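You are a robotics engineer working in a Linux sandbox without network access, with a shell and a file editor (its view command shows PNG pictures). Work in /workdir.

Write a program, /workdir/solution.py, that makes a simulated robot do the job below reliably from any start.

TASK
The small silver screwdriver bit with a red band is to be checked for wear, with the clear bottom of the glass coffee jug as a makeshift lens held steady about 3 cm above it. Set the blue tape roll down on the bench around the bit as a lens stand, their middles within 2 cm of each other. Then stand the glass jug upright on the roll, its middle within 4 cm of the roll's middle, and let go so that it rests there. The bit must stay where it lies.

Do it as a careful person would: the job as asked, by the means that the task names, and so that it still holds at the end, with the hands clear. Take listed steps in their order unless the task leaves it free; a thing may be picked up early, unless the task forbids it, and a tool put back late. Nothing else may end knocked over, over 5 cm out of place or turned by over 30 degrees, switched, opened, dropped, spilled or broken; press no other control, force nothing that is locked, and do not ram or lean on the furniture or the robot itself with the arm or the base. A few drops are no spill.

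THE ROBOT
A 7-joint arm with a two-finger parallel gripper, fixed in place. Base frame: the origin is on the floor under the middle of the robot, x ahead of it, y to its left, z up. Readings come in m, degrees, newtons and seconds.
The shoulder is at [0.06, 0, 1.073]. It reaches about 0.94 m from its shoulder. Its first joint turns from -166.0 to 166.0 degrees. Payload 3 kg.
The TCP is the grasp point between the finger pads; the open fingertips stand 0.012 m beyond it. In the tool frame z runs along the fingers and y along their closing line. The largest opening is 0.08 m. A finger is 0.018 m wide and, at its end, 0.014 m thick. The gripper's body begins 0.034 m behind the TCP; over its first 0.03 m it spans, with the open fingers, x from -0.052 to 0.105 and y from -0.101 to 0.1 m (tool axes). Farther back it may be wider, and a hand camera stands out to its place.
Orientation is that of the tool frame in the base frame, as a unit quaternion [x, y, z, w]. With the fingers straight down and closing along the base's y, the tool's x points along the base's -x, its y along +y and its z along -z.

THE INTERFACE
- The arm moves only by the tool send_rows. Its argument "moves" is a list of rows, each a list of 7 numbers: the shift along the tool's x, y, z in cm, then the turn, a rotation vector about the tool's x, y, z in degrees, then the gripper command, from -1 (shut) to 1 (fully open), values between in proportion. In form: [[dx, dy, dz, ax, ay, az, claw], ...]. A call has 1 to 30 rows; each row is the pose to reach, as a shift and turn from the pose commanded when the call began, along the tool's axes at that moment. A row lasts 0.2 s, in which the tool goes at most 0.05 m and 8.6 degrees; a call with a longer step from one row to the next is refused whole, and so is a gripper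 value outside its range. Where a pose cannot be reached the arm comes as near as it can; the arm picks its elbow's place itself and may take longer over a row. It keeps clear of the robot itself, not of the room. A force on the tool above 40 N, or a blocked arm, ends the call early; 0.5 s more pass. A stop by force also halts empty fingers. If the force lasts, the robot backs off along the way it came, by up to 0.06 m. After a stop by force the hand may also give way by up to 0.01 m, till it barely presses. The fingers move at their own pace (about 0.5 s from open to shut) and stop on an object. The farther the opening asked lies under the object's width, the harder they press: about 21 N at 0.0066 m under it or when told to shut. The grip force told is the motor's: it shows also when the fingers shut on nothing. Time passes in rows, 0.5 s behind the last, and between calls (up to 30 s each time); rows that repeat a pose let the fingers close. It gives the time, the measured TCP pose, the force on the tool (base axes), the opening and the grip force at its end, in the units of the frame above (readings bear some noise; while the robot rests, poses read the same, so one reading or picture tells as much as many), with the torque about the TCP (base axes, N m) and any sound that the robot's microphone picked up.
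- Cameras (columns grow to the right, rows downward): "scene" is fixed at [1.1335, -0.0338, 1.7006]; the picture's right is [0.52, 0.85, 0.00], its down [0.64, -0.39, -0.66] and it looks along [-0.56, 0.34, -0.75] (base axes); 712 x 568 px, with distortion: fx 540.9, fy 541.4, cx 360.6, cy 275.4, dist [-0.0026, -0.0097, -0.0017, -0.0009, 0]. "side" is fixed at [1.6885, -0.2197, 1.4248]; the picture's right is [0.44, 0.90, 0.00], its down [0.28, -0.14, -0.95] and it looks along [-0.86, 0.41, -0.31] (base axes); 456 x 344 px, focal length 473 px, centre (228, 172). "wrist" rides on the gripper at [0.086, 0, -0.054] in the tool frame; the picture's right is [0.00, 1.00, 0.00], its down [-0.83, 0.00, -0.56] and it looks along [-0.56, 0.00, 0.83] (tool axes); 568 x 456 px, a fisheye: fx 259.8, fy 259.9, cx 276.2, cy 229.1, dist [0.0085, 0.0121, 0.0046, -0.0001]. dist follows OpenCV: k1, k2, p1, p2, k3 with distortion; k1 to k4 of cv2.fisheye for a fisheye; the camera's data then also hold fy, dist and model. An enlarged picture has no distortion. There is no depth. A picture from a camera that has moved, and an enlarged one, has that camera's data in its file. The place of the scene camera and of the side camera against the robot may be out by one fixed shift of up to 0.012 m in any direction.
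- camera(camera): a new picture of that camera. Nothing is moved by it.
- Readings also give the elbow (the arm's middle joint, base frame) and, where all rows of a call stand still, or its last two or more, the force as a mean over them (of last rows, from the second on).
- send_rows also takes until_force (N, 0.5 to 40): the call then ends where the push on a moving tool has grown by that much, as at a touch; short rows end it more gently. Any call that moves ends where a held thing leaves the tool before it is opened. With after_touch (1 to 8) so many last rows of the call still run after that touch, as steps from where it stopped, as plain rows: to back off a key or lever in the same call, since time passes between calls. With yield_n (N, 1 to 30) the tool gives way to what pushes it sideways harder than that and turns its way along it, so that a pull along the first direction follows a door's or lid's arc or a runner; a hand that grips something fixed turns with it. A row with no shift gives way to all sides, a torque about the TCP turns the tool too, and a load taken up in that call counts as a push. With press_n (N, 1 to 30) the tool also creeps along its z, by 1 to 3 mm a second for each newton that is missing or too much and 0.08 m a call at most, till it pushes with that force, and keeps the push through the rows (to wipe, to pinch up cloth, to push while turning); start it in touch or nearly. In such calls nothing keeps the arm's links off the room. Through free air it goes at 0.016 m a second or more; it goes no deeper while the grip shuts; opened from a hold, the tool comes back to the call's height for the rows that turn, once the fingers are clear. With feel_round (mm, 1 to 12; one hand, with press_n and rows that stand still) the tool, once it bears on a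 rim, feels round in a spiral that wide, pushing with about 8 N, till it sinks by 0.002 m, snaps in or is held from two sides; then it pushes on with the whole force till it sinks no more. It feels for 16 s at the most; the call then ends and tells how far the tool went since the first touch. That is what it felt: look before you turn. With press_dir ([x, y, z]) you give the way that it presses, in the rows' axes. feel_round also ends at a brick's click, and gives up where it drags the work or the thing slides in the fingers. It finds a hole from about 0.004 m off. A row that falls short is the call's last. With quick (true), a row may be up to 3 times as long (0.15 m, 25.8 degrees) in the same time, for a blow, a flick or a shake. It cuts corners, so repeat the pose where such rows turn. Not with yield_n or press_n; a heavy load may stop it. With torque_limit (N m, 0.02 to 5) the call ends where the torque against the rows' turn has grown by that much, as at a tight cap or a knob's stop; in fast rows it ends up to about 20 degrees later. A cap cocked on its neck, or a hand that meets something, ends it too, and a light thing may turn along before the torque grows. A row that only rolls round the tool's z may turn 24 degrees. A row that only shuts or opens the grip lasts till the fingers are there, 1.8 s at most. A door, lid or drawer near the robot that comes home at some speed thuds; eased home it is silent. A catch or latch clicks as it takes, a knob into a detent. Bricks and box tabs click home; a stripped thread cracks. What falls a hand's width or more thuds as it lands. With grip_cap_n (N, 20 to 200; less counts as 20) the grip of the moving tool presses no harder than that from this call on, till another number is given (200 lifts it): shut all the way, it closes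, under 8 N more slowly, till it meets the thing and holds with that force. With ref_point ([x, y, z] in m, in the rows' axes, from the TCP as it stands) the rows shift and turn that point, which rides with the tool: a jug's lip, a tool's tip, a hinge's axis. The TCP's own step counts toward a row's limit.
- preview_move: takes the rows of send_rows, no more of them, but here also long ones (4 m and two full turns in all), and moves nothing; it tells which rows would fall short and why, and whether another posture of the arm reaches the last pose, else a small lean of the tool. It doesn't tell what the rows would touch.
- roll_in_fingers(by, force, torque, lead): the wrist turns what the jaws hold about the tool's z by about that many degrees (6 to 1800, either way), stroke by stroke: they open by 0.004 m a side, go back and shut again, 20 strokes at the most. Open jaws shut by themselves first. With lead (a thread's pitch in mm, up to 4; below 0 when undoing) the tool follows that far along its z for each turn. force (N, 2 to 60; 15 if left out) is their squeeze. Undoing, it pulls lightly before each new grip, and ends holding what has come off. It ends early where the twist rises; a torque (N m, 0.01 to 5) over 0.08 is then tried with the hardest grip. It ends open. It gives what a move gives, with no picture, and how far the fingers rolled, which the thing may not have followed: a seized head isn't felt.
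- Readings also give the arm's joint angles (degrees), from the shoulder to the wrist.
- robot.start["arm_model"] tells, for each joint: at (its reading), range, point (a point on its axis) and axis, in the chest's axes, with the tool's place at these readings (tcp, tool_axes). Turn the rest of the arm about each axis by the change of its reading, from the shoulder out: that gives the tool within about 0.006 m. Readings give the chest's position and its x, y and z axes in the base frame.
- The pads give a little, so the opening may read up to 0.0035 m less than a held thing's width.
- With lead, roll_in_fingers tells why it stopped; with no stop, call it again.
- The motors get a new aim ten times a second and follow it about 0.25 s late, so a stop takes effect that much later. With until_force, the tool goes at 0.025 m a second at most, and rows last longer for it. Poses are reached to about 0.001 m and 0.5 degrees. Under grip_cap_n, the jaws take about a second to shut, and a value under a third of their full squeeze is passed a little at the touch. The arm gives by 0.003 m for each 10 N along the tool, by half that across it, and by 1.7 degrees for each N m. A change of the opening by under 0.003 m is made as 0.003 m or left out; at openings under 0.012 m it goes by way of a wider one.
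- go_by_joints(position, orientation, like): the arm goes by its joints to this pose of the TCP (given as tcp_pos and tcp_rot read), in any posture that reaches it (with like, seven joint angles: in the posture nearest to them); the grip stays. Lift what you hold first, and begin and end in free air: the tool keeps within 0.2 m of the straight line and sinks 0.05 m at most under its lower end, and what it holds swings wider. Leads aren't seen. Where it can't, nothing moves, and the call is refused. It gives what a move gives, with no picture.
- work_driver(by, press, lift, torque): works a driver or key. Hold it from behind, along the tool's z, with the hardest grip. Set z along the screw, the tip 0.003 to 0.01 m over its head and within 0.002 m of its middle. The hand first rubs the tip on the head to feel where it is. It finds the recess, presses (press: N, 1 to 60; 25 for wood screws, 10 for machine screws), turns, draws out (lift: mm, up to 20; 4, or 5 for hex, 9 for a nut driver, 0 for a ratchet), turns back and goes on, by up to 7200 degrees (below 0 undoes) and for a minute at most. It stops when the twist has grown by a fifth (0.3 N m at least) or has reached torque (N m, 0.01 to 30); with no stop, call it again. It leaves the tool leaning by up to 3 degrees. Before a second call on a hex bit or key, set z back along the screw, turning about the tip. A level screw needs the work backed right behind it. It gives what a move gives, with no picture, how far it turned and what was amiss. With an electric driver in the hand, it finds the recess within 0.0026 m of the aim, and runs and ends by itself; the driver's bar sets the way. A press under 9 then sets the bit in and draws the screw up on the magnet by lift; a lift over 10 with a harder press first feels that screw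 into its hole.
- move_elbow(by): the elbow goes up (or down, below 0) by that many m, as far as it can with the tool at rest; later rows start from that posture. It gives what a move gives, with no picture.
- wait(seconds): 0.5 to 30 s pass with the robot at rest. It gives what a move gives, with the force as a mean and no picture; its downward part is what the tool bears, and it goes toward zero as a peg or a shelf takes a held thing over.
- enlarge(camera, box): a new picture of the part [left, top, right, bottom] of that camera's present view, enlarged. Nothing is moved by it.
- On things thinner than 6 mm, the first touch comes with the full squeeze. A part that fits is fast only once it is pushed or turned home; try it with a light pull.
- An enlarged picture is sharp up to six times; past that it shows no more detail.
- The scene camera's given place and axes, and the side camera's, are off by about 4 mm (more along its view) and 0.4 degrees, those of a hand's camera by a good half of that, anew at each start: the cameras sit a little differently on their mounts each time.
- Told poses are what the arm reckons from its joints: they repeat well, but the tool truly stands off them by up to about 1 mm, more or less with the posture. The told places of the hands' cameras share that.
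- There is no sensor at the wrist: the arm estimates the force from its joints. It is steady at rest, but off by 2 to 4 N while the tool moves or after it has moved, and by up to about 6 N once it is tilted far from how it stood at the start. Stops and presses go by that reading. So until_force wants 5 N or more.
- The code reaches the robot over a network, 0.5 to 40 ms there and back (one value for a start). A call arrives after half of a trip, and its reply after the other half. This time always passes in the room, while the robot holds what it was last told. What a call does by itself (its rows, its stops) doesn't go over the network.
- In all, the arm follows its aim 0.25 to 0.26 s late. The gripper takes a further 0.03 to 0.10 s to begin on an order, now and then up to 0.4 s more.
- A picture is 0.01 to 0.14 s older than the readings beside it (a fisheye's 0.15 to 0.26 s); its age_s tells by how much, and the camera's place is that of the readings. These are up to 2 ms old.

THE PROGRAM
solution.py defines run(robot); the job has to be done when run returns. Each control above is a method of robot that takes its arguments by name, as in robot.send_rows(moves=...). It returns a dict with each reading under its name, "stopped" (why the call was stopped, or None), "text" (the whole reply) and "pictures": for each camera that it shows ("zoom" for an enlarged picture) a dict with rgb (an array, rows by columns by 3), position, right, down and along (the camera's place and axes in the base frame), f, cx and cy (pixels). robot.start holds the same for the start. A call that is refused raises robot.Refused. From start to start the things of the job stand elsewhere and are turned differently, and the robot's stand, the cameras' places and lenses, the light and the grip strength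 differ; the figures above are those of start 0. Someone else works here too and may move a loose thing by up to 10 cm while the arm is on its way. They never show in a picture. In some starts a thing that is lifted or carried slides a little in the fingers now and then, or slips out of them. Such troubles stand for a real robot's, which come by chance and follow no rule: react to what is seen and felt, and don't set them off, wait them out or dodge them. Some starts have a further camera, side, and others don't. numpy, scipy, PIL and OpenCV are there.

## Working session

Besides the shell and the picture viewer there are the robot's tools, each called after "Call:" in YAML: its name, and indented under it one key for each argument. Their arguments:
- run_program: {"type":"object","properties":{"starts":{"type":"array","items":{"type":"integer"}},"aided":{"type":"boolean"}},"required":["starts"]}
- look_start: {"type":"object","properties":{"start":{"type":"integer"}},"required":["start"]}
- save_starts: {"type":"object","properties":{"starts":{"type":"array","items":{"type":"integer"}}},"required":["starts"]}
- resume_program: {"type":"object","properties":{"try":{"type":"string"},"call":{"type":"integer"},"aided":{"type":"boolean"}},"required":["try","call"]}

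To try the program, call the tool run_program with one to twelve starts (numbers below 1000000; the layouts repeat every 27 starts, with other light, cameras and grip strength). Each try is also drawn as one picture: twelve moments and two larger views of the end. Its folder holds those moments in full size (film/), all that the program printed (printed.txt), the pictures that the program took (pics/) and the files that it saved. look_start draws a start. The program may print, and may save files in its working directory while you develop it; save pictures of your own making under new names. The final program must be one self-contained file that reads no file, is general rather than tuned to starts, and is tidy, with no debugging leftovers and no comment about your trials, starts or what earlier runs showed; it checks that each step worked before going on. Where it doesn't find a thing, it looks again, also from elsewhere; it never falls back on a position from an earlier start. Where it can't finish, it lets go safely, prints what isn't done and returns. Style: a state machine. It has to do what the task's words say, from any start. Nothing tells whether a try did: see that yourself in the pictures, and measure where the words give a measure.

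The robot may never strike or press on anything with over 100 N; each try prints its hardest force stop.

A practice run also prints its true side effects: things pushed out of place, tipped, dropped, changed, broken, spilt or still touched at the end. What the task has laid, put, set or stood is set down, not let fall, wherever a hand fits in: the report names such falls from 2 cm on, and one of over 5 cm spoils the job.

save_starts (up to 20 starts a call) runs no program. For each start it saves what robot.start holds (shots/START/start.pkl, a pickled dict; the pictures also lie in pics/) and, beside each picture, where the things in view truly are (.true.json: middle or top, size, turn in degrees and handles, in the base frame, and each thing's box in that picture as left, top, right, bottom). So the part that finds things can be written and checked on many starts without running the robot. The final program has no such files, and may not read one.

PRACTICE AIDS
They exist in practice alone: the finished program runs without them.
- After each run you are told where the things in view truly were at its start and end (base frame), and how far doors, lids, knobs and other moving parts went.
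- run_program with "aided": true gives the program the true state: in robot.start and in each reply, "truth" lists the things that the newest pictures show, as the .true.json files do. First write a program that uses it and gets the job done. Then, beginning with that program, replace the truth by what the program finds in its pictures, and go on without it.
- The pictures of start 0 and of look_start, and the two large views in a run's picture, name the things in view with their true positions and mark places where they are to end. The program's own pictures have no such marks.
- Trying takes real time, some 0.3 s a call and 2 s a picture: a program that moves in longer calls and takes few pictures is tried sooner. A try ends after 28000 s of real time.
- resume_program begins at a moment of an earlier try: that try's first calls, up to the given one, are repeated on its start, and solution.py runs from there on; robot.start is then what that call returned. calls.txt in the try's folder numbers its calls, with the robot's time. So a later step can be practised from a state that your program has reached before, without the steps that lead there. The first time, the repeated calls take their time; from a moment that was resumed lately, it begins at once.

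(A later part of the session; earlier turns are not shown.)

View /workdir/tmp/m.png

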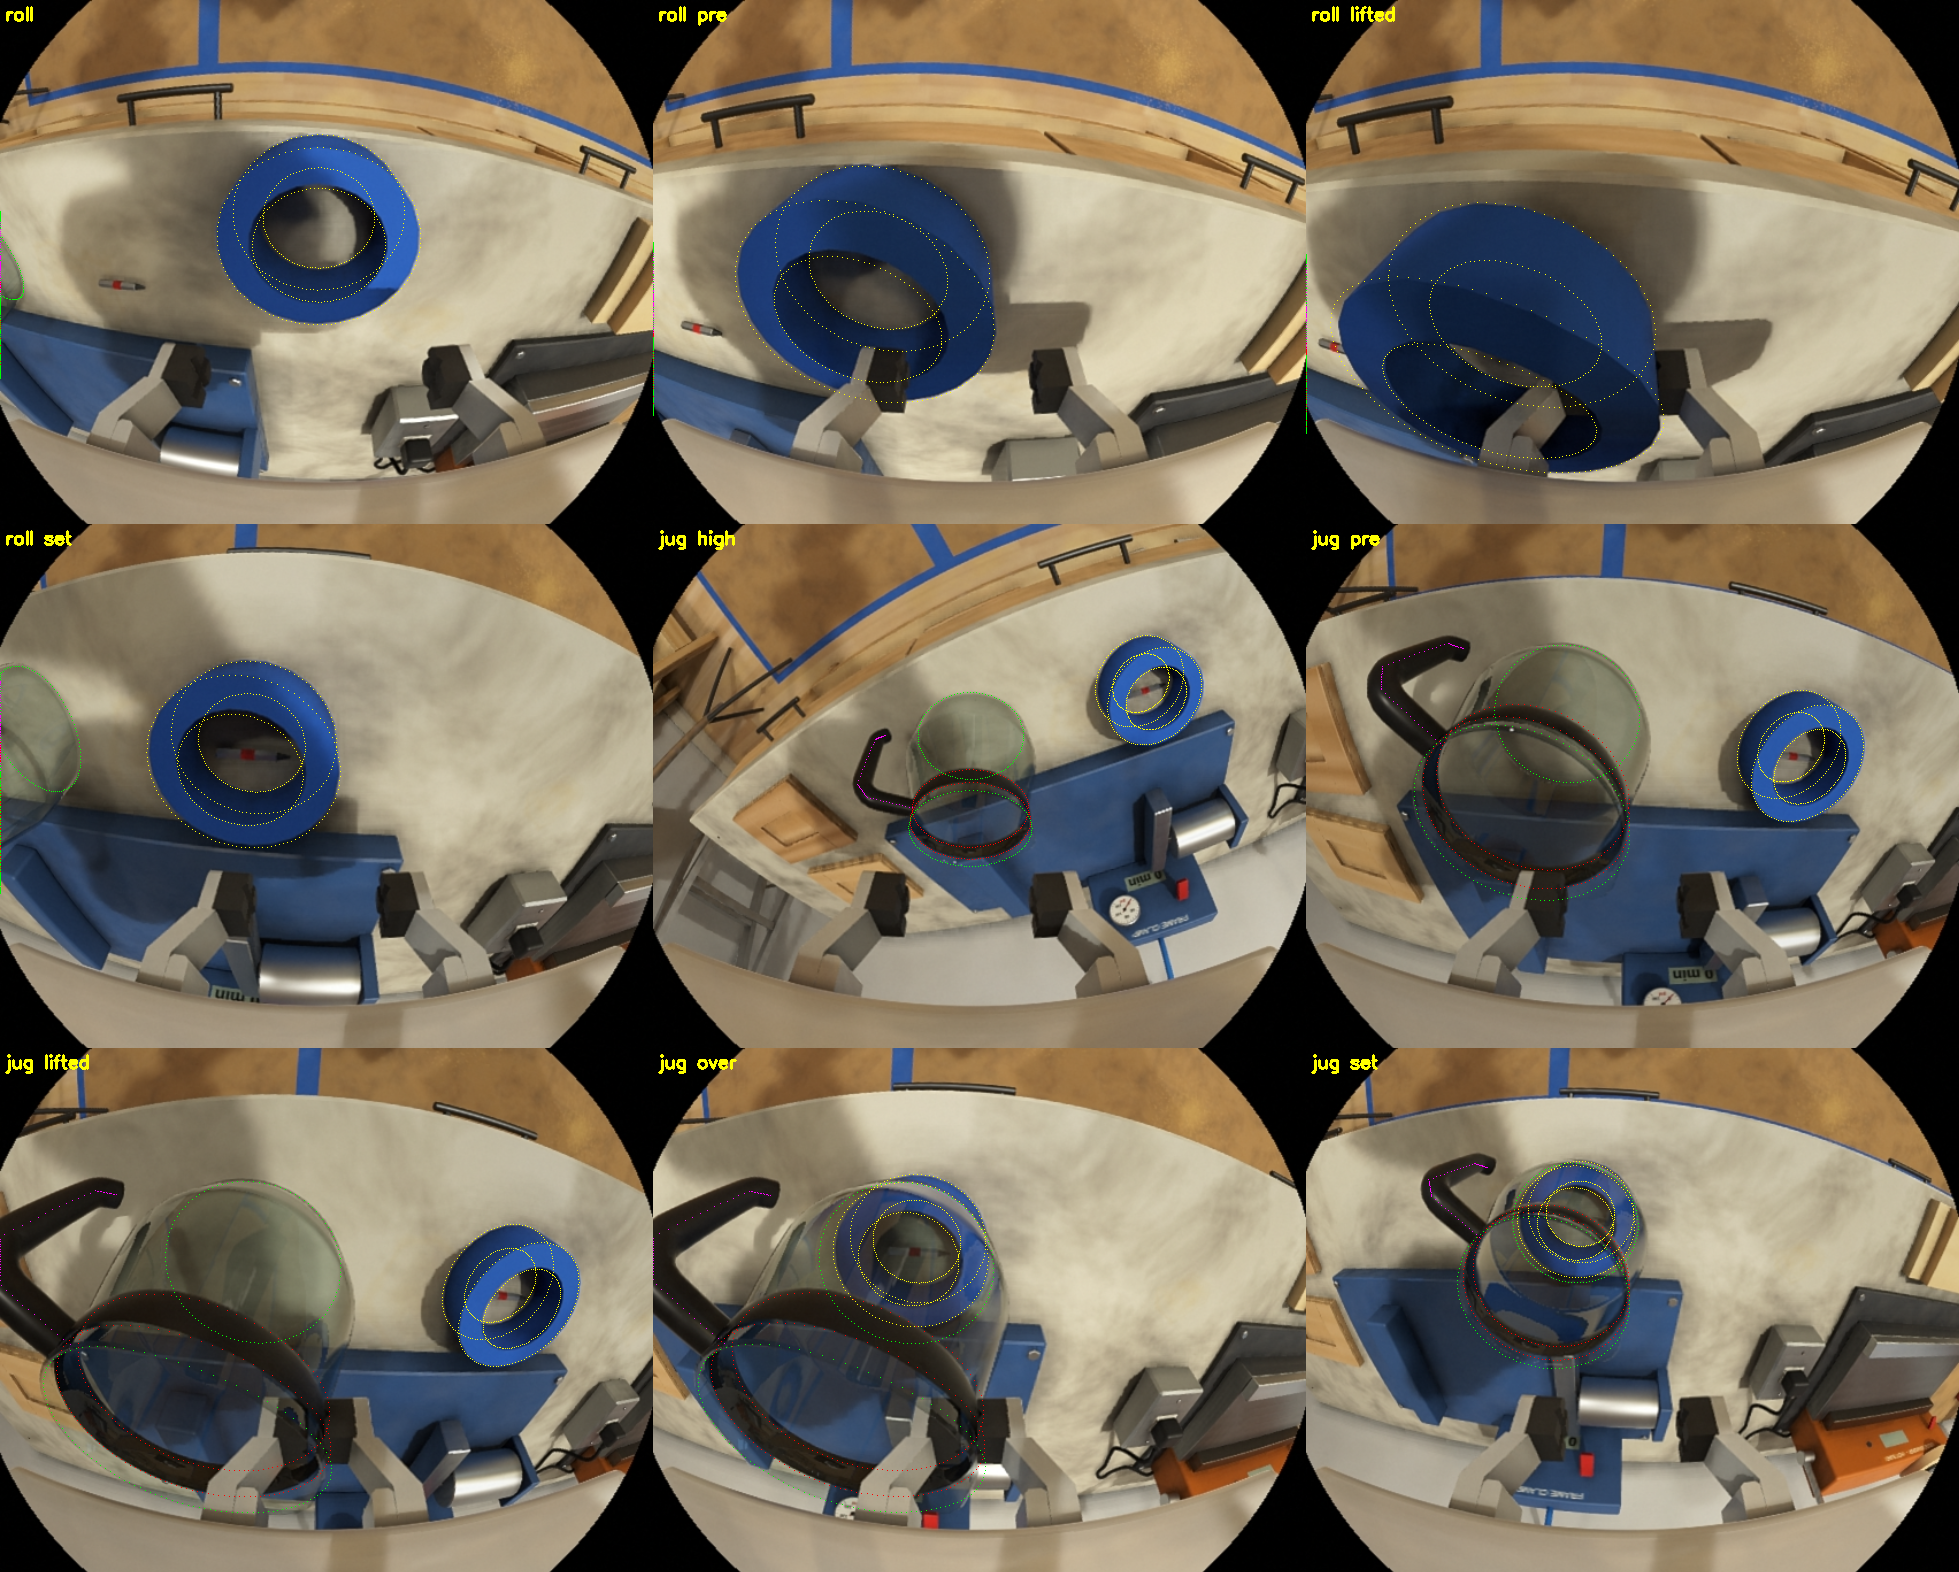

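```bash
cd /workdir; mkdir -p src; cat > src/a_head.py <<'E'
"""Set the tape roll down around the screwdriver bit, then stand the glass jug on the roll.

The roll and the jug's black collar are found by fitting their outlines in the pictures, the
bit by its red band. Both things are pinched by the wall from above, carried low, watched in
the hand and lowered until they touch. Lengths are in metres, angles in radians, places in
the robot's base frame.
"""
from collections import namedtuple

import cv2
import numpy as np
from scipy.spatial.transform import Rotation

UP = np.array([0.0, 0.0, 1.0])
BENCH = 0.86  # height of the bench top

# Upright tubes: radii, and the heights of both rims over the foot of the thing.
Tube = namedtuple("Tube", "inner outer low high")
ROLL = Tube(0.037, 0.056, 0.0, 0.036)
COLLAR = Tube(0.046, 0.049, 0.108, 0.122)
JUG_RADIUS = 0.064
JUG_HEIGHT = 0.132
HANDLE_LINE = np.array([[0.056, 0.116], [0.086, 0.116], [0.099, 0.103], [0.099, 0.040]])  # (radius, height)
HANDLE_RADIUS = 0.008
HANDLE_REACH = 0.109
BIT_LENGTH = 0.041
BIT_THICKNESS = 0.006


def level(angle):
    """Horizontal unit vector(s) at the given angle(s) from the base's x."""
    return np.stack([np.cos(angle), np.sin(angle), np.zeros_like(angle)], -1)


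def bearing(vector):
    return np.arctan2(vector[1], vector[0])


def wrap(angle):
    return (angle + np.pi) % (2 * np.pi) - np.pi


def unit(vectors):
    return vectors / (np.linalg.norm(vectors, axis=-1, keepdims=True) + 1e-12)


def apart(a, b):
    """Horizontal distance."""
    return np.linalg.norm((np.asarray(a) - b)[..., :2], axis=-1)


def at_height(point, z):
    return np.array([point[0], point[1], z])


E
cat > src/b_vision.py <<'E'
# ---------------------------------------------------------------------------- seeing

class View:
    """A picture with its camera model and the colour cues drawn from it."""

    def __init__(self, picture, hand=None):
        self.eye = np.array(picture["position"], float)
        self.axes = np.array([picture["right"], picture["down"], picture["along"]], float)
        self.focal = np.array([picture["f"], picture.get("fy", picture["f"])], float)
        self.centre = np.array([picture["cx"], picture["cy"]], float)
        self.fisheye = picture.get("model") == "fisheye"
        self.dist = np.r_[np.array(picture.get("dist", []), float), np.zeros(5)]
        self.rgb = cv2.GaussianBlur(picture["rgb"].astype(np.float32), (0, 0), 0.7)
        red, green, blue = cv2.split(np.log(self.rgb + 8))
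        self.blue = blue - red
        self.red = red - np.maximum(green, blue)
        self.dark = -np.maximum(np.maximum(red, green), blue)
        self.open = np.ones(self.dark.shape, np.float32)
        if self.fisheye:
            self._mask_lens_rim()
        if hand is not None:
            self._mask_hand(*hand)

    def _mask_lens_rim(self):
        rows, columns = np.indices(self.dark.shape)
        angle = np.hypot(columns - self.centre[0], rows - self.centre[1]) / self.focal[0]
        self.open[angle > 1.06] = 0

    def _mask_hand(self, tcp, axes, width):
        def hide(corners):
            pixels = self.project(tcp + np.array(corners) @ axes.T)
            cv2.fillConvexPoly(self.open, cv2.convexHull(pixels.astype(np.int32)), 0)

        for side in (-1, 1):
            for sections in (((0.014, -0.002, 0.018), (-0.011, -0.002, 0.018)),
                             ((-0.007, 0.002, 0.018), (-0.026, 0.012, 0.034), (-0.04, 0.012, 0.036))):
                hide([(x, side * (width / 2 + y), z) for z, *span in sections
                      for y in span for x in (-0.012, 0.012)])
        for y in np.arange(-0.12, 0.12, 0.02):
            hide([(x, y + dy, z) for x, z in ((0.0, -0.028), (0.03, -0.036), (0.03, -0.07)) for dy in (0, 0.02)])

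    def project(self, points):
        q = (np.asarray(points) - self.eye) @ self.axes.T
        k = self.dist
        if self.fisheye:
            r = np.hypot(q[..., 0], q[..., 1]) + 1e-12
            t = np.minimum(np.arctan2(r, q[..., 2]), 1.7)
            bent = t * (1 + t**2 * (k[0] + t**2 * (k[1] + t**2 * (k[2] + t**2 * k[3]))))
            flat = q[..., :2] * (bent / r)[..., None]
        else:
            x, y = np.moveaxis(q[..., :2] / np.maximum(q[..., 2:], 1e-3), -1, 0)
            x, y = np.clip(x, -1.5, 1.5), np.clip(y, -1.5, 1.5)
            r2 = x * x + y * y
            gain = 1 + r2 * (k[0] + r2 * (k[1] + r2 * k[4]))
            flat = np.stack([x * gain + 2 * k[2] * x * y + k[3] * (r2 + 2 * x * x),
                             y * gain + 2 * k[3] * x * y + k[2] * (r2 + 2 * y * y)], -1)
        return flat * self.focal + self.centre - 0.5

    @staticmethod
    def sample(image, pixels):
        """Image values at a two-dimensional array of pixels; zero outside the picture."""
        return cv2.remap(image, pixels.astype(np.float32), None, cv2.INTER_LINEAR)

    def pixel_size(self, point):
        return np.linalg.norm(point - self.eye) / self.focal[0]


class TopView:
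    """A square of a horizontal plane, as a view shows it."""

    def __init__(self, view, middle, half, z, cell):
        ticks = np.arange(-half, half + cell / 2, cell)
        x, y = np.meshgrid(middle[0] + ticks, middle[1] + ticks)
        self.cell = cell
        self.points = np.stack([x, y, np.full_like(x, z)], -1)
        self.pixels = view.project(self.points)
        self.open = view.sample(view.open, self.pixels) > 0.99

    def of(self, image):
        return View.sample(image, self.pixels)

    def disc(self, radius):
        size = 2 * max(1, round(radius / self.cell)) + 1
        return cv2.getStructuringElement(cv2.MORPH_ELLIPSE, (size, size))

    def ring_mean(self, values, inner, outer):
        """Mean of the visible values on a ring around each cell, and the visible share of that ring."""
        n = int(outer / self.cell) + 1
        radius = np.hypot(*np.mgrid[-n:n + 1, -n:n + 1]) * self.cell
        kernel = ((radius >= inner) & (radius <= outer)).astype(np.float32)
        kernel /= kernel.sum()
        shown = self.open.astype(np.float32)
        share = cv2.filter2D(shown, -1, kernel, borderType=cv2.BORDER_CONSTANT)
        total = cv2.filter2D(values * shown, -1, kernel, borderType=cv2.BORDER_CONSTANT)
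        return total / np.maximum(share, 0.05), share

    def peaks(self, score, count, spacing):
        score = score.copy()
        for _ in range(count):
            best = np.unravel_index(np.argmax(score), score.shape)
            if score[best] <= 0:
                return
            yield self.points[best]
            score[apart(self.points, self.points[best]) < spacing] = 0


# foot: middle of the underside; axis: its upward direction; fit: share of the outline that
# the picture bears out; shown: share of the outline that is in view.
Seen = namedtuple("Seen", "foot axis fit shown handle", defaults=(None,))
Bit = namedtuple("Bit", "middle along fit")
Edge = namedtuple("Edge", "normal offset")  # the clamp's plate lies where point @ normal > offset


def upright_turn(axis):
    """The shortest rotation that takes the vertical to the axis."""
    pivot = np.cross(UP, axis)
    return Rotation.from_rotvec(unit(pivot) * np.arctan2(np.linalg.norm(pivot), axis[2])).as_matrix()


def tilt_of(axis):
    return np.arccos(np.clip(axis[2], -1, 1))


def misses_tube(tube, eye, points):
    """Whether the sight lines through the points pass the tube by (all in the tube's frame)."""
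    rays = points - eye
    drop = np.where(np.abs(rays[:, 2]) < 1e-6, 1e-6, rays[:, 2])
    ends = [eye[:2] + rays[:, :2] * np.maximum((z - eye[2]) / drop, 0)[:, None] for z in (tube.low, tube.high)]
    span = ends[1] - ends[0]
    along = np.clip(-(ends[0] * span).sum(1) / ((span * span).sum(1) + 1e-12), 0, 1)
    nearest = np.linalg.norm(ends[0] + along[:, None] * span, axis=1)
    farthest = np.linalg.norm(ends, axis=2).max(0)
    return (nearest > tube.outer) | (farthest < tube.inner)


def outline(view, tube, foot, axis):
    """Points of the tube's rims that lie on its outline, and their outward normals in the picture."""
    turn = upright_turn(axis)
    eye = (view.eye - foot) @ turn
    spokes = level(np.linspace(0, 2 * np.pi, 72, endpoint=False))
    rims = [(r, z) for r in (tube.inner, tube.outer) for z in (tube.low, tube.high)]
    points = np.concatenate([spokes * r + UP * z for r, z in rims])
    tangents = np.tile(np.cross(UP, spokes), (len(rims), 1))
    across = unit(np.cross(tangents, points - eye)) * 2e-4
    ahead, behind = misses_tube(tube, eye, points + across), misses_tube(tube, eye, points - across)
    keep = ahead != behind
    across = np.where(ahead[:, None], across, -across)[keep] @ turn.T
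    points, tangents = foot + points[keep] @ turn.T, tangents[keep] @ turn.T
    pixels = view.project(points)
    normals = unit(view.project(points + tangents * 1e-4) - pixels)[:, ::-1] * [1, -1]
    outward = np.sign(((view.project(points + across) - pixels) * normals).sum(1))
    return points, normals * outward[:, None]


def find_edges(view, cue, pixels, normals, reach):
    """Along each normal: the offset and depth of the cue's clearest fall, and whether it is in view."""
    steps = np.arange(-round(reach) - 1.5, round(reach) + 1.6, 0.5)
    lines = pixels[:, None] + steps[:, None] * normals[:, None]
    profile = view.sample(cue, lines)
    shown = view.sample(view.open, lines) > 0.99
    shown = shown[:, :-6] & shown[:, 6:]
    fall = (profile[:, :-6] - profile[:, 6:]) * shown
    offsets = steps[3:-3]
    best = np.argmax(fall * np.exp(-0.5 * (offsets / (reach + 1)) ** 2), 1)
    return offsets[best], fall[np.arange(len(best)), best], shown[:, len(offsets) // 2]


def fit_tube(view, cue, tube, foot, axis=UP, slack=0.012, loose=False):
    """Shift the tube until its outline lies on the cue's edges; a loose one may also rise and lean."""
    freedoms = [0, 1, 2, 3, 4] if loose else [0, 1]
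    stiffness = np.diag([1 / 0.02, 1 / 0.02, 1 / 0.02, 1 / 0.1, 1 / 0.1])[np.ix_(freedoms, freedoms)]
    height = (tube.low + tube.high) / 2
    middle = foot + axis * height
    widest = slack / view.pixel_size(middle)
    for reach in np.geomspace(max(widest, 3), 2.5, 7):
        points, normals = outline(view, tube, middle - axis * height, axis)
        if len(points) < 10:
            return Seen(foot, axis, 0.0, 0.0)
        pixels = view.project(points)
        offsets, falls, _ = find_edges(view, cue, pixels, normals, reach)
        motions = [*np.eye(3), *(np.cross(pivot, points - middle) for pivot in np.eye(3)[:2])]
        slopes = np.stack([((view.project(points + 1e-5 * motions[i]) - pixels) * normals).sum(1) / 1e-5
                           for i in freedoms], 1)
        step = np.zeros(5)
        for spread in np.geomspace(reach, max(1.0, reach / 5), 5):
            weights = np.clip(falls / 0.4 - 0.2, 0, 1) / (1 + ((offsets - slopes @ step[freedoms]) / spread) ** 2) ** 2
            weighted = slopes.T * weights / spread**2
            step[freedoms] = np.linalg.solve(weighted @ slopes + stiffness**2, weighted @ offsets)
        middle = middle + step[:3]
        axis = Rotation.from_rotvec([*step[3:], 0]).apply(axis)
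    foot = middle - axis * height
    points, normals = outline(view, tube, foot, axis)
    if len(points) < 10:
        return Seen(foot, axis, 0.0, 0.0)
    allowed = max(1.0, 0.0012 / view.pixel_size(middle))
    offsets, falls, shown = find_edges(view, cue, view.project(points), normals, 2 * allowed + 1)
    met = shown & (np.abs(offsets) <= allowed) & (falls > 0.15)
    return Seen(foot, axis, met.sum() / max(shown.sum(), 1), shown.mean())


def best_of(found, least):
    found = [thing for thing in found if thing.fit >= least]
    return max(found, key=lambda thing: thing.fit, default=None)


def find_roll(view, middle, half):
    """The roll lying on the bench within half of middle, or None."""
    top = TopView(view, middle, half + 0.08, BENCH + ROLL.high, 0.003)
    blue = top.of(np.clip(view.blue, 0, 1.5))
    face, share = top.ring_mean(blue, ROLL.inner + 0.002, ROLL.outer - 0.002)
    around, _ = top.ring_mean(blue, ROLL.outer + 0.003, ROLL.outer + 0.02)
    hole, _ = top.ring_mean(blue, 0, ROLL.inner - 0.003)
    score = (face - 0.7 * around - 0.3 * hole) * (share > 0.5) * (face > 0.4)
    fits = [fit_tube(view, view.blue, ROLL, at_height(peak, BENCH)) for peak in top.peaks(score, 5, 0.03)]
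    return best_of([fit for fit in fits if fit.shown > 0.5], 0.0)


def find_handle(view, foot):
    """Direction of the jug's handle, and how clearly it stands out dark there."""
    line = np.concatenate([np.linspace(a, b, n, endpoint=False)
                           for a, b, n in zip(HANDLE_LINE, HANDLE_LINE[1:], (6, 3, 8))])
    angles = np.radians(np.arange(0, 360, 2.0))
    points = foot + level(angles)[:, None] * line[:, :1] + UP * line[:, 1:]
    across = unit(np.cross(np.gradient(points, axis=1), points - view.eye)) * (HANDLE_RADIUS + 0.004)
    pixels = [view.project(points + k * across) for k in (-1, -0.35, 0.35, 1)]
    left, inner_left, inner_right, right = (view.sample(view.dark, p) for p in pixels)
    shown = np.all([view.sample(view.open, p) > 0.99 for p in pixels], 0)
    core = (inner_left + inner_right) / 2
    contrast = np.clip(core - left, -0.3, 0.6) + np.clip(core - right, -0.3, 0.6)
    score = (contrast * shown).sum(1) / np.maximum(shown.sum(1), 8) / 1.2
    return angles[np.argmax(score)], score.max()


def find_jug(view, middle, half, base=BENCH):
    """The jug standing at the height base within half of middle, or None."""
    top = TopView(view, middle, half + 0.08, base + (COLLAR.low + COLLAR.high) / 2, 0.002)
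    dark = np.where(top.open, top.of(view.dark), 0).astype(np.float32)
    ridge = np.clip(cv2.morphologyEx(dark, cv2.MORPH_TOPHAT, top.disc(0.02)), 0, 0.8)
    band, share = top.ring_mean(ridge, COLLAR.inner - 0.001, COLLAR.outer + 0.001)
    inside, _ = top.ring_mean(ridge, 0.02, 0.034)
    outside, _ = top.ring_mean(ridge, 0.062, 0.072)
    score = (band - (inside + outside) / 2) * (share > 0.5)
    found = []
    for peak in top.peaks(score, 6, 0.02):
        jug = fit_tube(view, view.dark, COLLAR, at_height(peak, base), slack=0.006)
        handle, clearness = find_handle(view, jug.foot)
        if jug.shown > 0.45:
            found.append(jug._replace(fit=0.7 * jug.fit + 0.3 * clearness, handle=handle))
    return best_of(found, 0.0)


E
cat src/a_head.py src/b_vision.py > tmp/vis.py
cat > tmp/data.py <<'E'
import pickle,json,glob,numpy as np
from scipy.spatial.transform import Rotation
def tr(things):
    t={x['name']:x for x in things}; o={}
    if "painter's tape roll" in t: r=t["painter's tape roll"]; o['roll']=np.array(r['centre'])-[0,0,.018]; o['rolltilt']=r['tilt']
    if 'coffee jug' in t:
        j=t['coffee jug']; y=np.radians(j['yaw']); o['jug']=np.array(j['centre'])-.0225*np.array([np.cos(y),np.sin(y),0])-[0,0,.066]; o['yaw']=y; o['jugtilt']=j['tilt']
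    if 'driver bit' in t: o['bit']=np.array(t['driver bit']['centre']); o['bityaw']=np.radians(t['driver bit']['yaw'])
    if 'gluing bench top' in t: o['top']=t['gluing bench top']
    return o
def hand(r): return np.array(r['tcp_pos']),Rotation.from_quat(r['tcp_rot']).as_matrix(),r['width']
def starts(rng):
    for s in rng:
        d=pickle.load(open(f'shots/{s}/start.pkl','rb')); th=[]
        for c in d['pictures']: th+=json.load(open(f'shots/{s}/pics/000_{c}.true.json'))['things']
        for c,p in d['pictures'].items(): yield f'{s} {c}',p,hand(d) if c=='wrist' else None,tr(th)
def logs(pat):
    for f in sorted(glob.glob(pat)):
        L=pickle.load(open(f+'/log.pkl','rb')); known={}
        for i,(tag,r) in enumerate(L):
            if 'tcp_pos' in r: h=hand(r)
            known.update(tr(r.get('truth') or []))
            for c,p in r.get('pictures',{}).items():
                if tag!='start': yield f'{f[5:]} {i} {tag} {c}',p,h if c=='wrist' else None,dict(known)
E
cat > tmp/t1.py <<'E'
import sys,time; sys.path.insert(0,'tmp')
from vis import *; from data import *
def f(s,t,yaw=None):
    if s is None: return 'None'.ljust(34)
    e=apart(s.foot,t)*1000
    return '%s e%5.0f fit %.2f sh %.2f'%('  ' if e<30 else 'XX',e,s.fit,s.shown)+(' h%5.0f'%np.degrees(wrap(s.handle-yaw)) if yaw is not None else '')
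for name,p,h,t in starts(range(40)):
    t0=time.time(); v=View(p,h); c=np.array([.35,.35,0])
    print(name.ljust(9),'roll',f(find_roll(v,c,.7),t['roll']),'| jug',f(find_jug(v,c,.7),t['jug'],t['yaw']),'%.1fs'%(time.time()-t0))
E
python3 tmp/t1.py
```

```text
0 scene   roll    e   14 fit 0.98 sh 1.00 | jug    e   10 fit 0.50 sh 1.00 h    3 1.1s
0 wrist   roll    e    8 fit 0.93 sh 1.00 | jug XX e  456 fit 0.50 sh 0.57 h -179 1.0s
0 side    roll    e    5 fit 0.82 sh 1.00 | jug    e    6 fit 0.90 sh 1.00 h   -1 1.0s
1 scene   roll    e    1 fit 0.94 sh 1.00 | jug    e    4 fit 0.54 sh 1.00 h   -1 1.0s
1 wrist   roll    e    0 fit 0.84 sh 1.00 | jug    e    3 fit 0.94 sh 1.00 h   -3 1.0s
1 side    roll    e    8 fit 1.00 sh 1.00 | jug XX e   99 fit 0.55 sh 1.00 h  -59 0.9s
2 scene   roll    e   12 fit 0.98 sh 1.00 | jug    e   12 fit 0.54 sh 1.00 h   -1 0.9s
2 wrist   roll    e    4 fit 1.00 sh 1.00 | jug    e    6 fit 0.91 sh 1.00 h    1 0.9s
2 side    roll    e   10 fit 0.98 sh 1.00 | jug XX e   34 fit 0.97 sh 1.00 h    5 0.8s
3 scene   roll    e   12 fit 0.95 sh 1.00 | jug    e   17 fit 0.60 sh 1.00 h    1 0.9s
3 wrist   roll XX e  824 fit 0.49 sh 0.62 | jug    e    6 fit 0.78 sh 0.49 h   -1 0.8s
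3 side    roll    e   17 fit 0.91 sh 1.00 | jug    e   28 fit 0.82 sh 1.00 h    1 0.9s
4 scene   roll    e   10 fit 1.00 sh 1.00 | jug    e    7 fit 0.71 sh 1.00 h    1 0.7s
4 wrist   roll    e    1 fit 0.69 sh 0.85 | jug XX e  123 fit 0.55 sh 0.57 h   69 0.7s
4 side    roll    e    5 fit 0.99 sh 1.00 | jug    e   16 fit 0.83 sh 1.00 h    1 0.9s
5 scene   roll    e    0 fit 1.00 sh 1.00 | jug    e    5 fit 0.63 sh 1.00 h   -1 0.9s
5 wrist   roll    e    4 fit 0.89 sh 1.00 | jug    e    3 fit 0.95 sh 0.92 h    1 0.9s
5 side    roll    e    3 fit 1.00 sh 1.00 | jug    e   16 fit 0.95 sh 1.00 h    1 1.0s
6 scene   roll    e    8 fit 0.99 sh 1.00 | jug    e    5 fit 0.60 sh 1.00 h    2 1.0s
6 wrist   roll    e    2 fit 0.86 sh 1.00 | jug    e    1 fit 0.79 sh 0.74 h  -86 0.9s
6 side    roll    e   18 fit 0.93 sh 1.00 | jug    e   11 fit 0.55 sh 1.00 h   -2 0.9s
7 scene   roll    e   13 fit 1.00 sh 1.00 | jug    e   13 fit 0.57 sh 1.00 h    1 0.9s
7 wrist   roll    e    1 fit 1.00 sh 1.00 | jug    e    6 fit 0.79 sh 0.83 h  -93 1.0s
7 side    roll    e   15 fit 0.87 sh 1.00 | jug XX e   54 fit 0.52 sh 1.00 h   29 1.0s
8 scene   roll    e   12 fit 0.91 sh 1.00 | jug    e   14 fit 0.78 sh 1.00 h   -3 0.9s
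8 wrist   roll    e    3 fit 1.00 sh 0.99 | jug    e    2 fit 0.96 sh 1.00 h    1 0.9s
8 side    roll    e    7 fit 0.91 sh 1.00 | jug    e    6 fit 0.63 sh 1.00 h   -1 0.8s
9 scene   roll    e    1 fit 1.00 sh 1.00 | jug    e    2 fit 0.60 sh 1.00 h    1 0.9s
9 wrist   roll    e    2 fit 1.00 sh 0.91 | jug    e    1 fit 0.97 sh 1.00 h   -3 1.0s
9 side    roll    e   15 fit 0.99 sh 1.00 | jug    e   19 fit 0.85 sh 1.00 h   -3 0.9s
10 scene  roll    e    4 fit 0.94 sh 1.00 | jug    e    3 fit 0.53 sh 1.00 h    0 1.0s
10 wrist  roll XX e  550 fit 0.27 sh 0.74 | jug    e    5 fit 0.70 sh 1.00 h -176 0.9s
10 side   roll    e   17 fit 0.93 sh 1.00 | jug XX e  221 fit 0.41 sh 1.00 h  166 0.8s
11 scene  roll    e   11 fit 0.96 sh 1.00 | jug    e   10 fit 0.62 sh 1.00 h    1 0.9s
11 wrist  roll    e    5 fit 0.83 sh 1.00 | jug    e    4 fit 0.93 sh 0.72 h    1 0.9s
11 side   roll    e   11 fit 0.59 sh 1.00 | jug    e    9 fit 0.93 sh 1.00 h    1 0.9s
12 scene  roll    e    5 fit 0.96 sh 1.00 | jug    e    6 fit 0.56 sh 1.00 h    0 0.9s
12 wrist  roll    e    3 fit 1.00 sh 1.00 | jug    e    3 fit 0.97 sh 1.00 h    0 0.9s
12 side   roll    e    6 fit 0.99 sh 1.00 | jug    e   22 fit 0.97 sh 1.00 h    0 0.9s
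13 scene  roll    e   14 fit 0.99 sh 1.00 | jug    e   12 fit 0.57 sh 1.00 h   -1 1.0s
13 wrist  roll    e    6 fit 0.97 sh 0.63 | jug    e   13 fit 1.00 sh 1.00 h   -1 0.9s
13 side   roll    e   21 fit 1.00 sh 1.00 | jug    e   19 fit 0.72 sh 1.00 h   -1 0.9s
14 scene  roll    e    9 fit 0.98 sh 1.00 | jug    e   10 fit 0.56 sh 1.00 h    0 0.9s
14 wrist  roll    e    1 fit 0.98 sh 1.00 | jug    e    1 fit 0.92 sh 0.72 h    0 0.9s
14 side   roll    e    7 fit 0.97 sh 1.00 | jug    e   10 fit 0.71 sh 1.00 h    2 0.9s
15 scene  roll    e   12 fit 0.99 sh 1.00 | jug    e   17 fit 0.76 sh 1.00 h    0 0.9s
15 wrist  roll    e    5 fit 1.00 sh 1.00 | jug XX e  493 fit 0.25 sh 0.82 h    2 0.9s
15 side   roll    e    2 fit 0.96 sh 1.00 | jug    e   12 fit 0.83 sh 1.00 h    0 0.8s
16 scene  roll    e   13 fit 0.94 sh 1.00 | jug    e    9 fit 0.59 sh 1.00 h    0 0.9s
16 wrist  roll    e    2 fit 0.88 sh 1.00 | jug XX e  471 fit 0.33 sh 0.46 h  156 0.8s
16 side   roll    e   21 fit 0.88 sh 1.00 | jug XX e  318 fit 0.41 sh 1.00 h -130 0.8s
17 scene  roll    e    4 fit 0.99 sh 1.00 | jug    e    5 fit 0.70 sh 1.00 h    1 0.9s
17 wrist  roll    e    2 fit 0.72 sh 1.00 | jug    e    6 fit 0.85 sh 1.00 h   -1 0.9s
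17 side   roll    e   10 fit 1.00 sh 1.00 | jug    e   11 fit 0.56 sh 1.00 h  109 0.9s
18 scene  roll    e    7 fit 0.98 sh 1.00 | jug    e    2 fit 0.72 sh 1.00 h    1 1.0s
18 wrist  roll    e    3 fit 0.96 sh 1.00 | jug    e    3 fit 0.97 sh 0.80 h    1 1.0s
18 side   roll    e   10 fit 0.98 sh 1.00 | jug    e   28 fit 0.82 sh 1.00 h   -1 0.9s
19 scene  roll    e    4 fit 0.99 sh 1.00 | jug    e    1 fit 0.80 sh 1.00 h   -2 0.9s
19 wrist  roll    e   10 fit 0.96 sh 0.80 | jug XX e   92 fit 0.52 sh 0.96 h -130 0.9s
19 side   roll    e   11 fit 0.86 sh 1.00 | jug    e    6 fit 0.50 sh 1.00 h   -2 0.9s
20 scene  roll    e   19 fit 0.98 sh 1.00 | jug    e    9 fit 0.61 sh 1.00 h    1 1.0s
20 wrist  roll    e    8 fit 0.94 sh 1.00 | jug XX e  862 fit 0.45 sh 0.74 h   65 0.9s
20 side   roll    e    2 fit 0.72 sh 1.00 | jug XX e  346 fit 0.41 sh 1.00 h  101 1.0s
21 scene  roll    e   12 fit 0.99 sh 1.00 | jug    e   11 fit 0.59 sh 1.00 h   -3 1.0s
21 wrist  roll    e    4 fit 0.99 sh 1.00 | jug    e    4 fit 0.90 sh 1.00 h    1 1.0s
21 side   roll    e   12 fit 1.00 sh 1.00 | jug    e    5 fit 0.63 sh 1.00 h    1 0.9s
22 scene  roll    e   12 fit 0.98 sh 1.00 | jug    e   11 fit 0.63 sh 1.00 h   -1 0.9s
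22 wrist  roll    e    2 fit 0.99 sh 1.00 | jug    e    3 fit 0.79 sh 1.00 h   -1 1.2s
22 side   roll    e   18 fit 0.94 sh 1.00 | jug    e   16 fit 0.64 sh 1.00 h    1 1.0s
23 scene  roll    e    7 fit 0.98 sh 1.00 | jug    e    8 fit 0.47 sh 1.00 h    0 1.0s
23 wrist  roll    e    1 fit 0.63 sh 1.00 | jug    e   13 fit 0.75 sh 0.89 h  -50 0.9s
23 side   roll    e   17 fit 0.96 sh 1.00 | jug    e   19 fit 0.82 sh 1.00 h    4 0.9s
24 scene  roll    e   13 fit 1.00 sh 1.00 | jug    e   13 fit 0.78 sh 1.00 h   -1 0.9s
24 wrist  roll XX e  668 fit 0.36 sh 0.62 | jug XX e   96 fit 0.52 sh 1.00 h -105 0.8s
24 side   roll    e   10 fit 0.96 sh 1.00 | jug    e   29 fit 0.94 sh 1.00 h    1 0.8s
25 scene  roll    e    6 fit 0.78 sh 1.00 | jug    e    2 fit 0.59 sh 1.00 h    2 0.9s
25 wrist  roll    e    3 fit 1.00 sh 1.00 | jug    e    3 fit 0.89 sh 1.00 h    0 1.0s
25 side   roll    e   13 fit 0.98 sh 1.00 | jug    e   28 fit 0.94 sh 1.00 h    0 0.9s
26 scene  roll    e   22 fit 0.80 sh 1.00 | jug    e   16 fit 0.68 sh 1.00 h   -2 0.9s
26 wrist  roll    e    5 fit 0.88 sh 1.00 | jug    e   10 fit 0.95 sh 1.00 h   -2 0.8s
26 side   roll    e    8 fit 0.63 sh 1.00 | jug    e    6 fit 0.51 sh 1.00 h   92 0.9s
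27 scene  roll    e    2 fit 0.95 sh 1.00 | jug    e    1 fit 0.69 sh 1.00 h   -1 0.9s
27 wrist  roll    e    2 fit 0.88 sh 1.00 | jug    e   10 fit 0.96 sh 1.00 h    1 0.9s
27 side   roll    e    4 fit 0.97 sh 1.00 | jug    e    5 fit 0.73 sh 1.00 h    1 1.1s
28 scene  roll    e   10 fit 0.98 sh 1.00 | jug    e    4 fit 0.52 sh 1.00 h   -1 0.9s
28 wrist  roll    e    3 fit 0.94 sh 0.87 | jug XX e  513 fit 0.30 sh 0.59 h -115 0.9s
28 side   roll    e    6 fit 0.92 sh 1.00 | jug    e    7 fit 0.82 sh 1.00 h   -1 0.8s
29 scene  roll    e    9 fit 0.95 sh 1.00 | jug    e   16 fit 0.76 sh 1.00 h    1 0.9s
29 wrist  roll    e    4 fit 0.56 sh 1.00 | jug    e   19 fit 0.77 sh 0.91 h  -95 1.0s
29 side   roll    e   11 fit 0.93 sh 1.00 | jug    e    9 fit 0.48 sh 1.00 h   -3 0.9s
30 scene  roll    e   26 fit 0.97 sh 1.00 | jug    e   19 fit 0.56 sh 1.00 h   -1 1.1s
30 wrist  roll    e    4 fit 0.67 sh 1.00 | jug    e    8 fit 0.93 sh 0.51 h   -1 0.9s
30 side   roll XX e   30 fit 0.83 sh 1.00 | jug    e   24 fit 0.83 sh 1.00 h   -1 0.9s
31 scene  roll    e    9 fit 1.00 sh 1.00 | jug    e    8 fit 0.75 sh 1.00 h   -1 1.0s
31 wrist  roll    e    1 fit 1.00 sh 1.00 | jug    e    4 fit 0.94 sh 1.00 h    1 0.9s
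31 side   roll XX e   31 fit 0.92 sh 1.00 | jug    e   27 fit 0.88 sh 1.00 h    1 0.9s
32 scene  roll    e   13 fit 0.84 sh 1.00 | jug    e   10 fit 0.74 sh 1.00 h    1 1.1s
32 wrist  roll    e   11 fit 0.79 sh 1.00 | jug    e   26 fit 0.68 sh 0.52 h  -99 1.0s
32 side   roll    e    6 fit 0.81 sh 1.00 | jug    e    3 fit 0.62 sh 1.00 h    1 1.0s
33 scene  roll    e    8 fit 0.88 sh 1.00 | jug    e    5 fit 0.64 sh 1.00 h    2 1.0s
33 wrist  roll    e    4 fit 0.98 sh 1.00 | jug    e    5 fit 0.94 sh 1.00 h    0 1.0s
33 side   roll    e    6 fit 1.00 sh 1.00 | jug    e    9 fit 0.99 sh 1.00 h   -6 1.4s
34 scene  roll    e    5 fit 0.92 sh 1.00 | jug    e    8 fit 0.62 sh 1.00 h    1 1.0s
34 wrist  roll    e    3 fit 0.62 sh 1.00 | jug    e    4 fit 0.94 sh 1.00 h   -1 0.9s
34 side   roll    e    6 fit 0.98 sh 1.00 | jug    e   17 fit 0.94 sh 1.00 h    7 0.9s
35 scene  roll    e    7 fit 0.98 sh 1.00 | jug    e    4 fit 0.53 sh 1.00 h   -1 1.0s
35 wrist  roll    e    3 fit 0.92 sh 1.00 | jug    e    9 fit 0.79 sh 0.80 h  -63 1.1s
35 side   roll    e    3 fit 0.87 sh 1.00 | jug    e   19 fit 0.93 sh 1.00 h   -1 0.9s
36 scene  roll    e   11 fit 0.79 sh 1.00 | jug    e    7 fit 0.63 sh 1.00 h    1 0.9s
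36 wrist  roll    e    1 fit 0.96 sh 1.00 | jug    e    1 fit 0.87 sh 0.74 h   -1 0.9s
36 side   roll    e   19 fit 0.92 sh 1.00 | jug XX e   37 fit 0.98 sh 1.00 h    5 1.0s
37 scene  roll    e   12 fit 0.99 sh 1.00 | jug    e    8 fit 0.48 sh 1.00 h    2 0.9s
37 wrist  roll    e    2 fit 1.00 sh 1.00 | jug    e    5 fit 0.97 sh 1.00 h    0 0.9s
37 side   roll    e   11 fit 0.97 sh 1.00 | jug    e   25 fit 0.86 sh 1.00 h    0 0.9s
38 scene  roll    e   13 fit 0.98 sh 1.00 | jug    e    6 fit 0.73 sh 1.00 h   -1 1.1s
38 wrist  roll    e    5 fit 0.94 sh 0.98 | jug    e    5 fit 0.88 sh 1.00 h    5 0.9s
38 side   roll    e   11 fit 0.95 sh 1.00 | jug XX e   46 fit 0.52 sh 1.00 h   29 1.0s
39 scene  roll    e    7 fit 0.79 sh 1.00 | jug    e    2 fit 0.70 sh 1.00 h    2 0.9s
39 wrist  roll    e    1 fit 1.00 sh 1.00 | jug XX e  648 fit 0.44 sh 1.00 h -176 0.9s
39 side   roll    e    7 fit 1.00 sh 1.00 | jug    e    6 fit 0.98 sh 1.00 h   -4 1.0s
```

```bash
cd /workdir; cat > tmp/cal.py <<'E'
import sys,time; sys.path.insert(0,'tmp')
from vis import *; from data import *
from scipy.optimize import minimize
D=[]
for name,p,h,t in list(logs('runs/00[34]_*'))+[x for x in starts(range(20)) if 'scene' in x[0]]:
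    if 'zoom' in name: continue
    D.append((name,View(p,h),t))
def energy(v,cue,tube,foot):
    pts,n=outline(v,tube,foot,UP); px=v.project(pts)
    L=px[:,None]+np.array([-1.2,1.2])[:,None]*n[:,None]
    s=v.sample(cue,L); ok=(v.sample(v.open,L)>.99).all(1)
    return (np.clip(np.exp(-s[:,1])-np.exp(-s[:,0]),-30,60)*ok).sum()/max(ok.sum(),1)
out=[]
for name,v,t in D:
    if not any(k in name for k in('jug high','jug pre','jug set','scene')): continue
    s=fit_tube(v,v.dark,COLLAR,t['jug'])
    if s.shown<.7: continue
    best=None
    for k in range(3):
        x0=np.r_[0,0,46,49,108,122]+np.random.randn(6)*.5*(k>0)
        r=minimize(lambda x:-energy(v,v.dark,Tube(*x[2:]/1000),s.foot+np.r_[x[:2],0]/1000)+.3*((x[4]+x[5])/2-115)**2,x0,method='Nelder-Mead',options=dict(initial_simplex=x0+np.vstack([np.zeros(6),np.eye(6)*1.5]),xatol=.05,fatol=.01))
        if best is None or r.fun<best.fun: best=r
    print(name,np.round(best.x,1),round(best.fun,1),np.round((s.foot-t['jug'])*1000)); out.append(best.x)
print(np.median(out,0))
E
python3 tmp/cal.py
```

```text
003_start0 24 jug high wrist [ -2.6   2.3  50.3  50.6 108.2 122.7] -44.9 [ 4. -1.  0.]
003_start0 26 jug pre wrist [  0.6  -2.1  49.2  49.6 108.6 124.6] -41.5 [-5.  2.  0.]
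003_start0 33 look scene [ -3.6  -0.6  48.9  51.9 111.6 119.1] -17.7 [-0. 10.  0.]
003_start0 38 look scene [ -1.7  -1.1  48.3  51.3 110.1 119.9] -45.2 [-1. 10.  0.]
003_start0 43 jug set wrist [1.000e-01 0.000e+00 4.780e+01 5.050e+01 1.078e+02 1.222e+02] -53.9 [ 1. -4.  0.]
004_start1 24 jug high wrist [2.000e-01 1.000e-01 4.890e+01 5.070e+01 1.087e+02 1.215e+02] -43.5 [ 1. -3.  0.]
004_start1 26 jug pre wrist [  0.2  -0.3  48.8  49.2 107.  122.3] -30.0 [-1. -1.  0.]
004_start1 33 look scene [ -1.2   0.8  49.6  50.3 108.  122.6] -23.1 [-2. -2.  0.]
004_start1 38 look scene [ -1.4   1.3  49.7  50.  106.5 122.2] -35.2 [-3. -3.  0.]
004_start1 43 jug set wrist [ -0.5   0.8  48.1  48.4 107.9 121.7] -48.4 [-6. -1.  0.]
004_start2 24 jug high wrist [  2.    0.5  49.4  51.5 108.2 120.6] -49.1 [3. 1. 0.]
004_start2 43 jug set wrist [ 9.000e-01 -1.000e-01  4.960e+01  4.990e+01  1.070e+02  1.228e+02] -56.7 [ 3. -0.  0.]
004_start3 24 jug high wrist [ -0.2   0.9  49.6  49.8 106.9 123.4] -36.6 [ 1. -0.  0.]
004_start3 26 jug pre wrist [  0.5  -0.3  48.8  50.  108.3 123.6] -26.8 [1. 0. 0.]
004_start3 33 look scene [  4.1 -10.1  48.9  59.2 112.8 116.9] -15.8 [ 11. -14.   0.]
004_start3 38 look scene [  3.7  -4.4  49.3  50.5 106.5 123.9] -10.1 [11. -6.  0.]
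004_start3 43 jug set wrist [-4.000e-01 -1.000e-01  4.850e+01  5.000e+01  1.082e+02  1.215e+02] -25.8 [ 1. -0.  0.]
0 scene [ -1.7  -0.9  48.   51.6 111.6 118.7] -49.7 [-1. 10.  0.]
1 scene [ -0.7   0.5  50.1  49.8 105.8 122.8] -52.4 [-3. -2.  0.]
2 scene [ -1.   -0.3  48.3  51.3 110.7 118. ] -50.1 [-12.  -2.   0.]
3 scene [  0.5   0.7  48.7  52.  110.1 119.6] -49.2 [ 14. -10.   0.]
4 scene [  0.   -0.7  49.6  49.9 106.4 122.9] -38.0 [-3.  6.  0.]
5 scene [-1.000e-01 -1.200e+00  5.020e+01  4.990e+01  1.069e+02  1.221e+02] -50.4 [ 1. -5.  0.]
6 scene [  0.8   0.4  49.5  49.7 106.  122.3] -44.8 [3. 5. 0.]
7 scene [ 1.300e+00 -1.000e-01  4.880e+01  5.080e+01  1.094e+02  1.204e+02] -50.3 [-13.   1.   0.]
8 scene [4.000e-01 1.000e-01 4.760e+01 4.990e+01 1.087e+02 1.209e+02] -53.8 [ -9. -10.   0.]
9 scene [1.000e-01 2.000e-01 4.770e+01 5.100e+01 1.112e+02 1.187e+02] -47.4 [-0. -2.  0.]
10 scene [  0.5   0.5  49.   50.1 107.8 122. ] -45.7 [0. 3. 0.]
11 scene [ -0.4  -0.5  48.6  50.8 109.1 120.5] -53.5 [-10.   3.   0.]
12 scene [  0.3  -0.4  49.2  49.4 107.5 122.7] -46.9 [-6.  1.  0.]
13 scene [-6.000e-01  1.000e-01  4.810e+01  5.210e+01  1.113e+02  1.187e+02] -54.9 [-4. 12.  0.]
14 scene [  0.9  -0.3  48.2  51.1 111.  119. ] -35.9 [-3.  9.  0.]
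15 scene [ -0.2  -0.   48.9  50.  107.3 122.5] -49.7 [ 7. 15.  0.]
16 scene [-6.000e-01  1.000e-01  5.000e+01  5.030e+01  1.055e+02  1.209e+02] -51.6 [-6.  7.  0.]
17 scene [  0.2  -1.1  48.3  50.1 108.5 121.6] -40.4 [-5.  1.  0.]
18 scene [ -0.2   0.2  46.8  50.3 109.3 120.2] -53.4 [-2.  1.  0.]
19 scene [ -1.1  -1.   49.5  49.7 107.9 122. ] -52.6 [ 1. -0.  0.]
[ 5.12285672e-03 -1.22744662e-01  4.89099556e+01  5.02891270e+01
  1.08200482e+02  1.21674285e+02]
```

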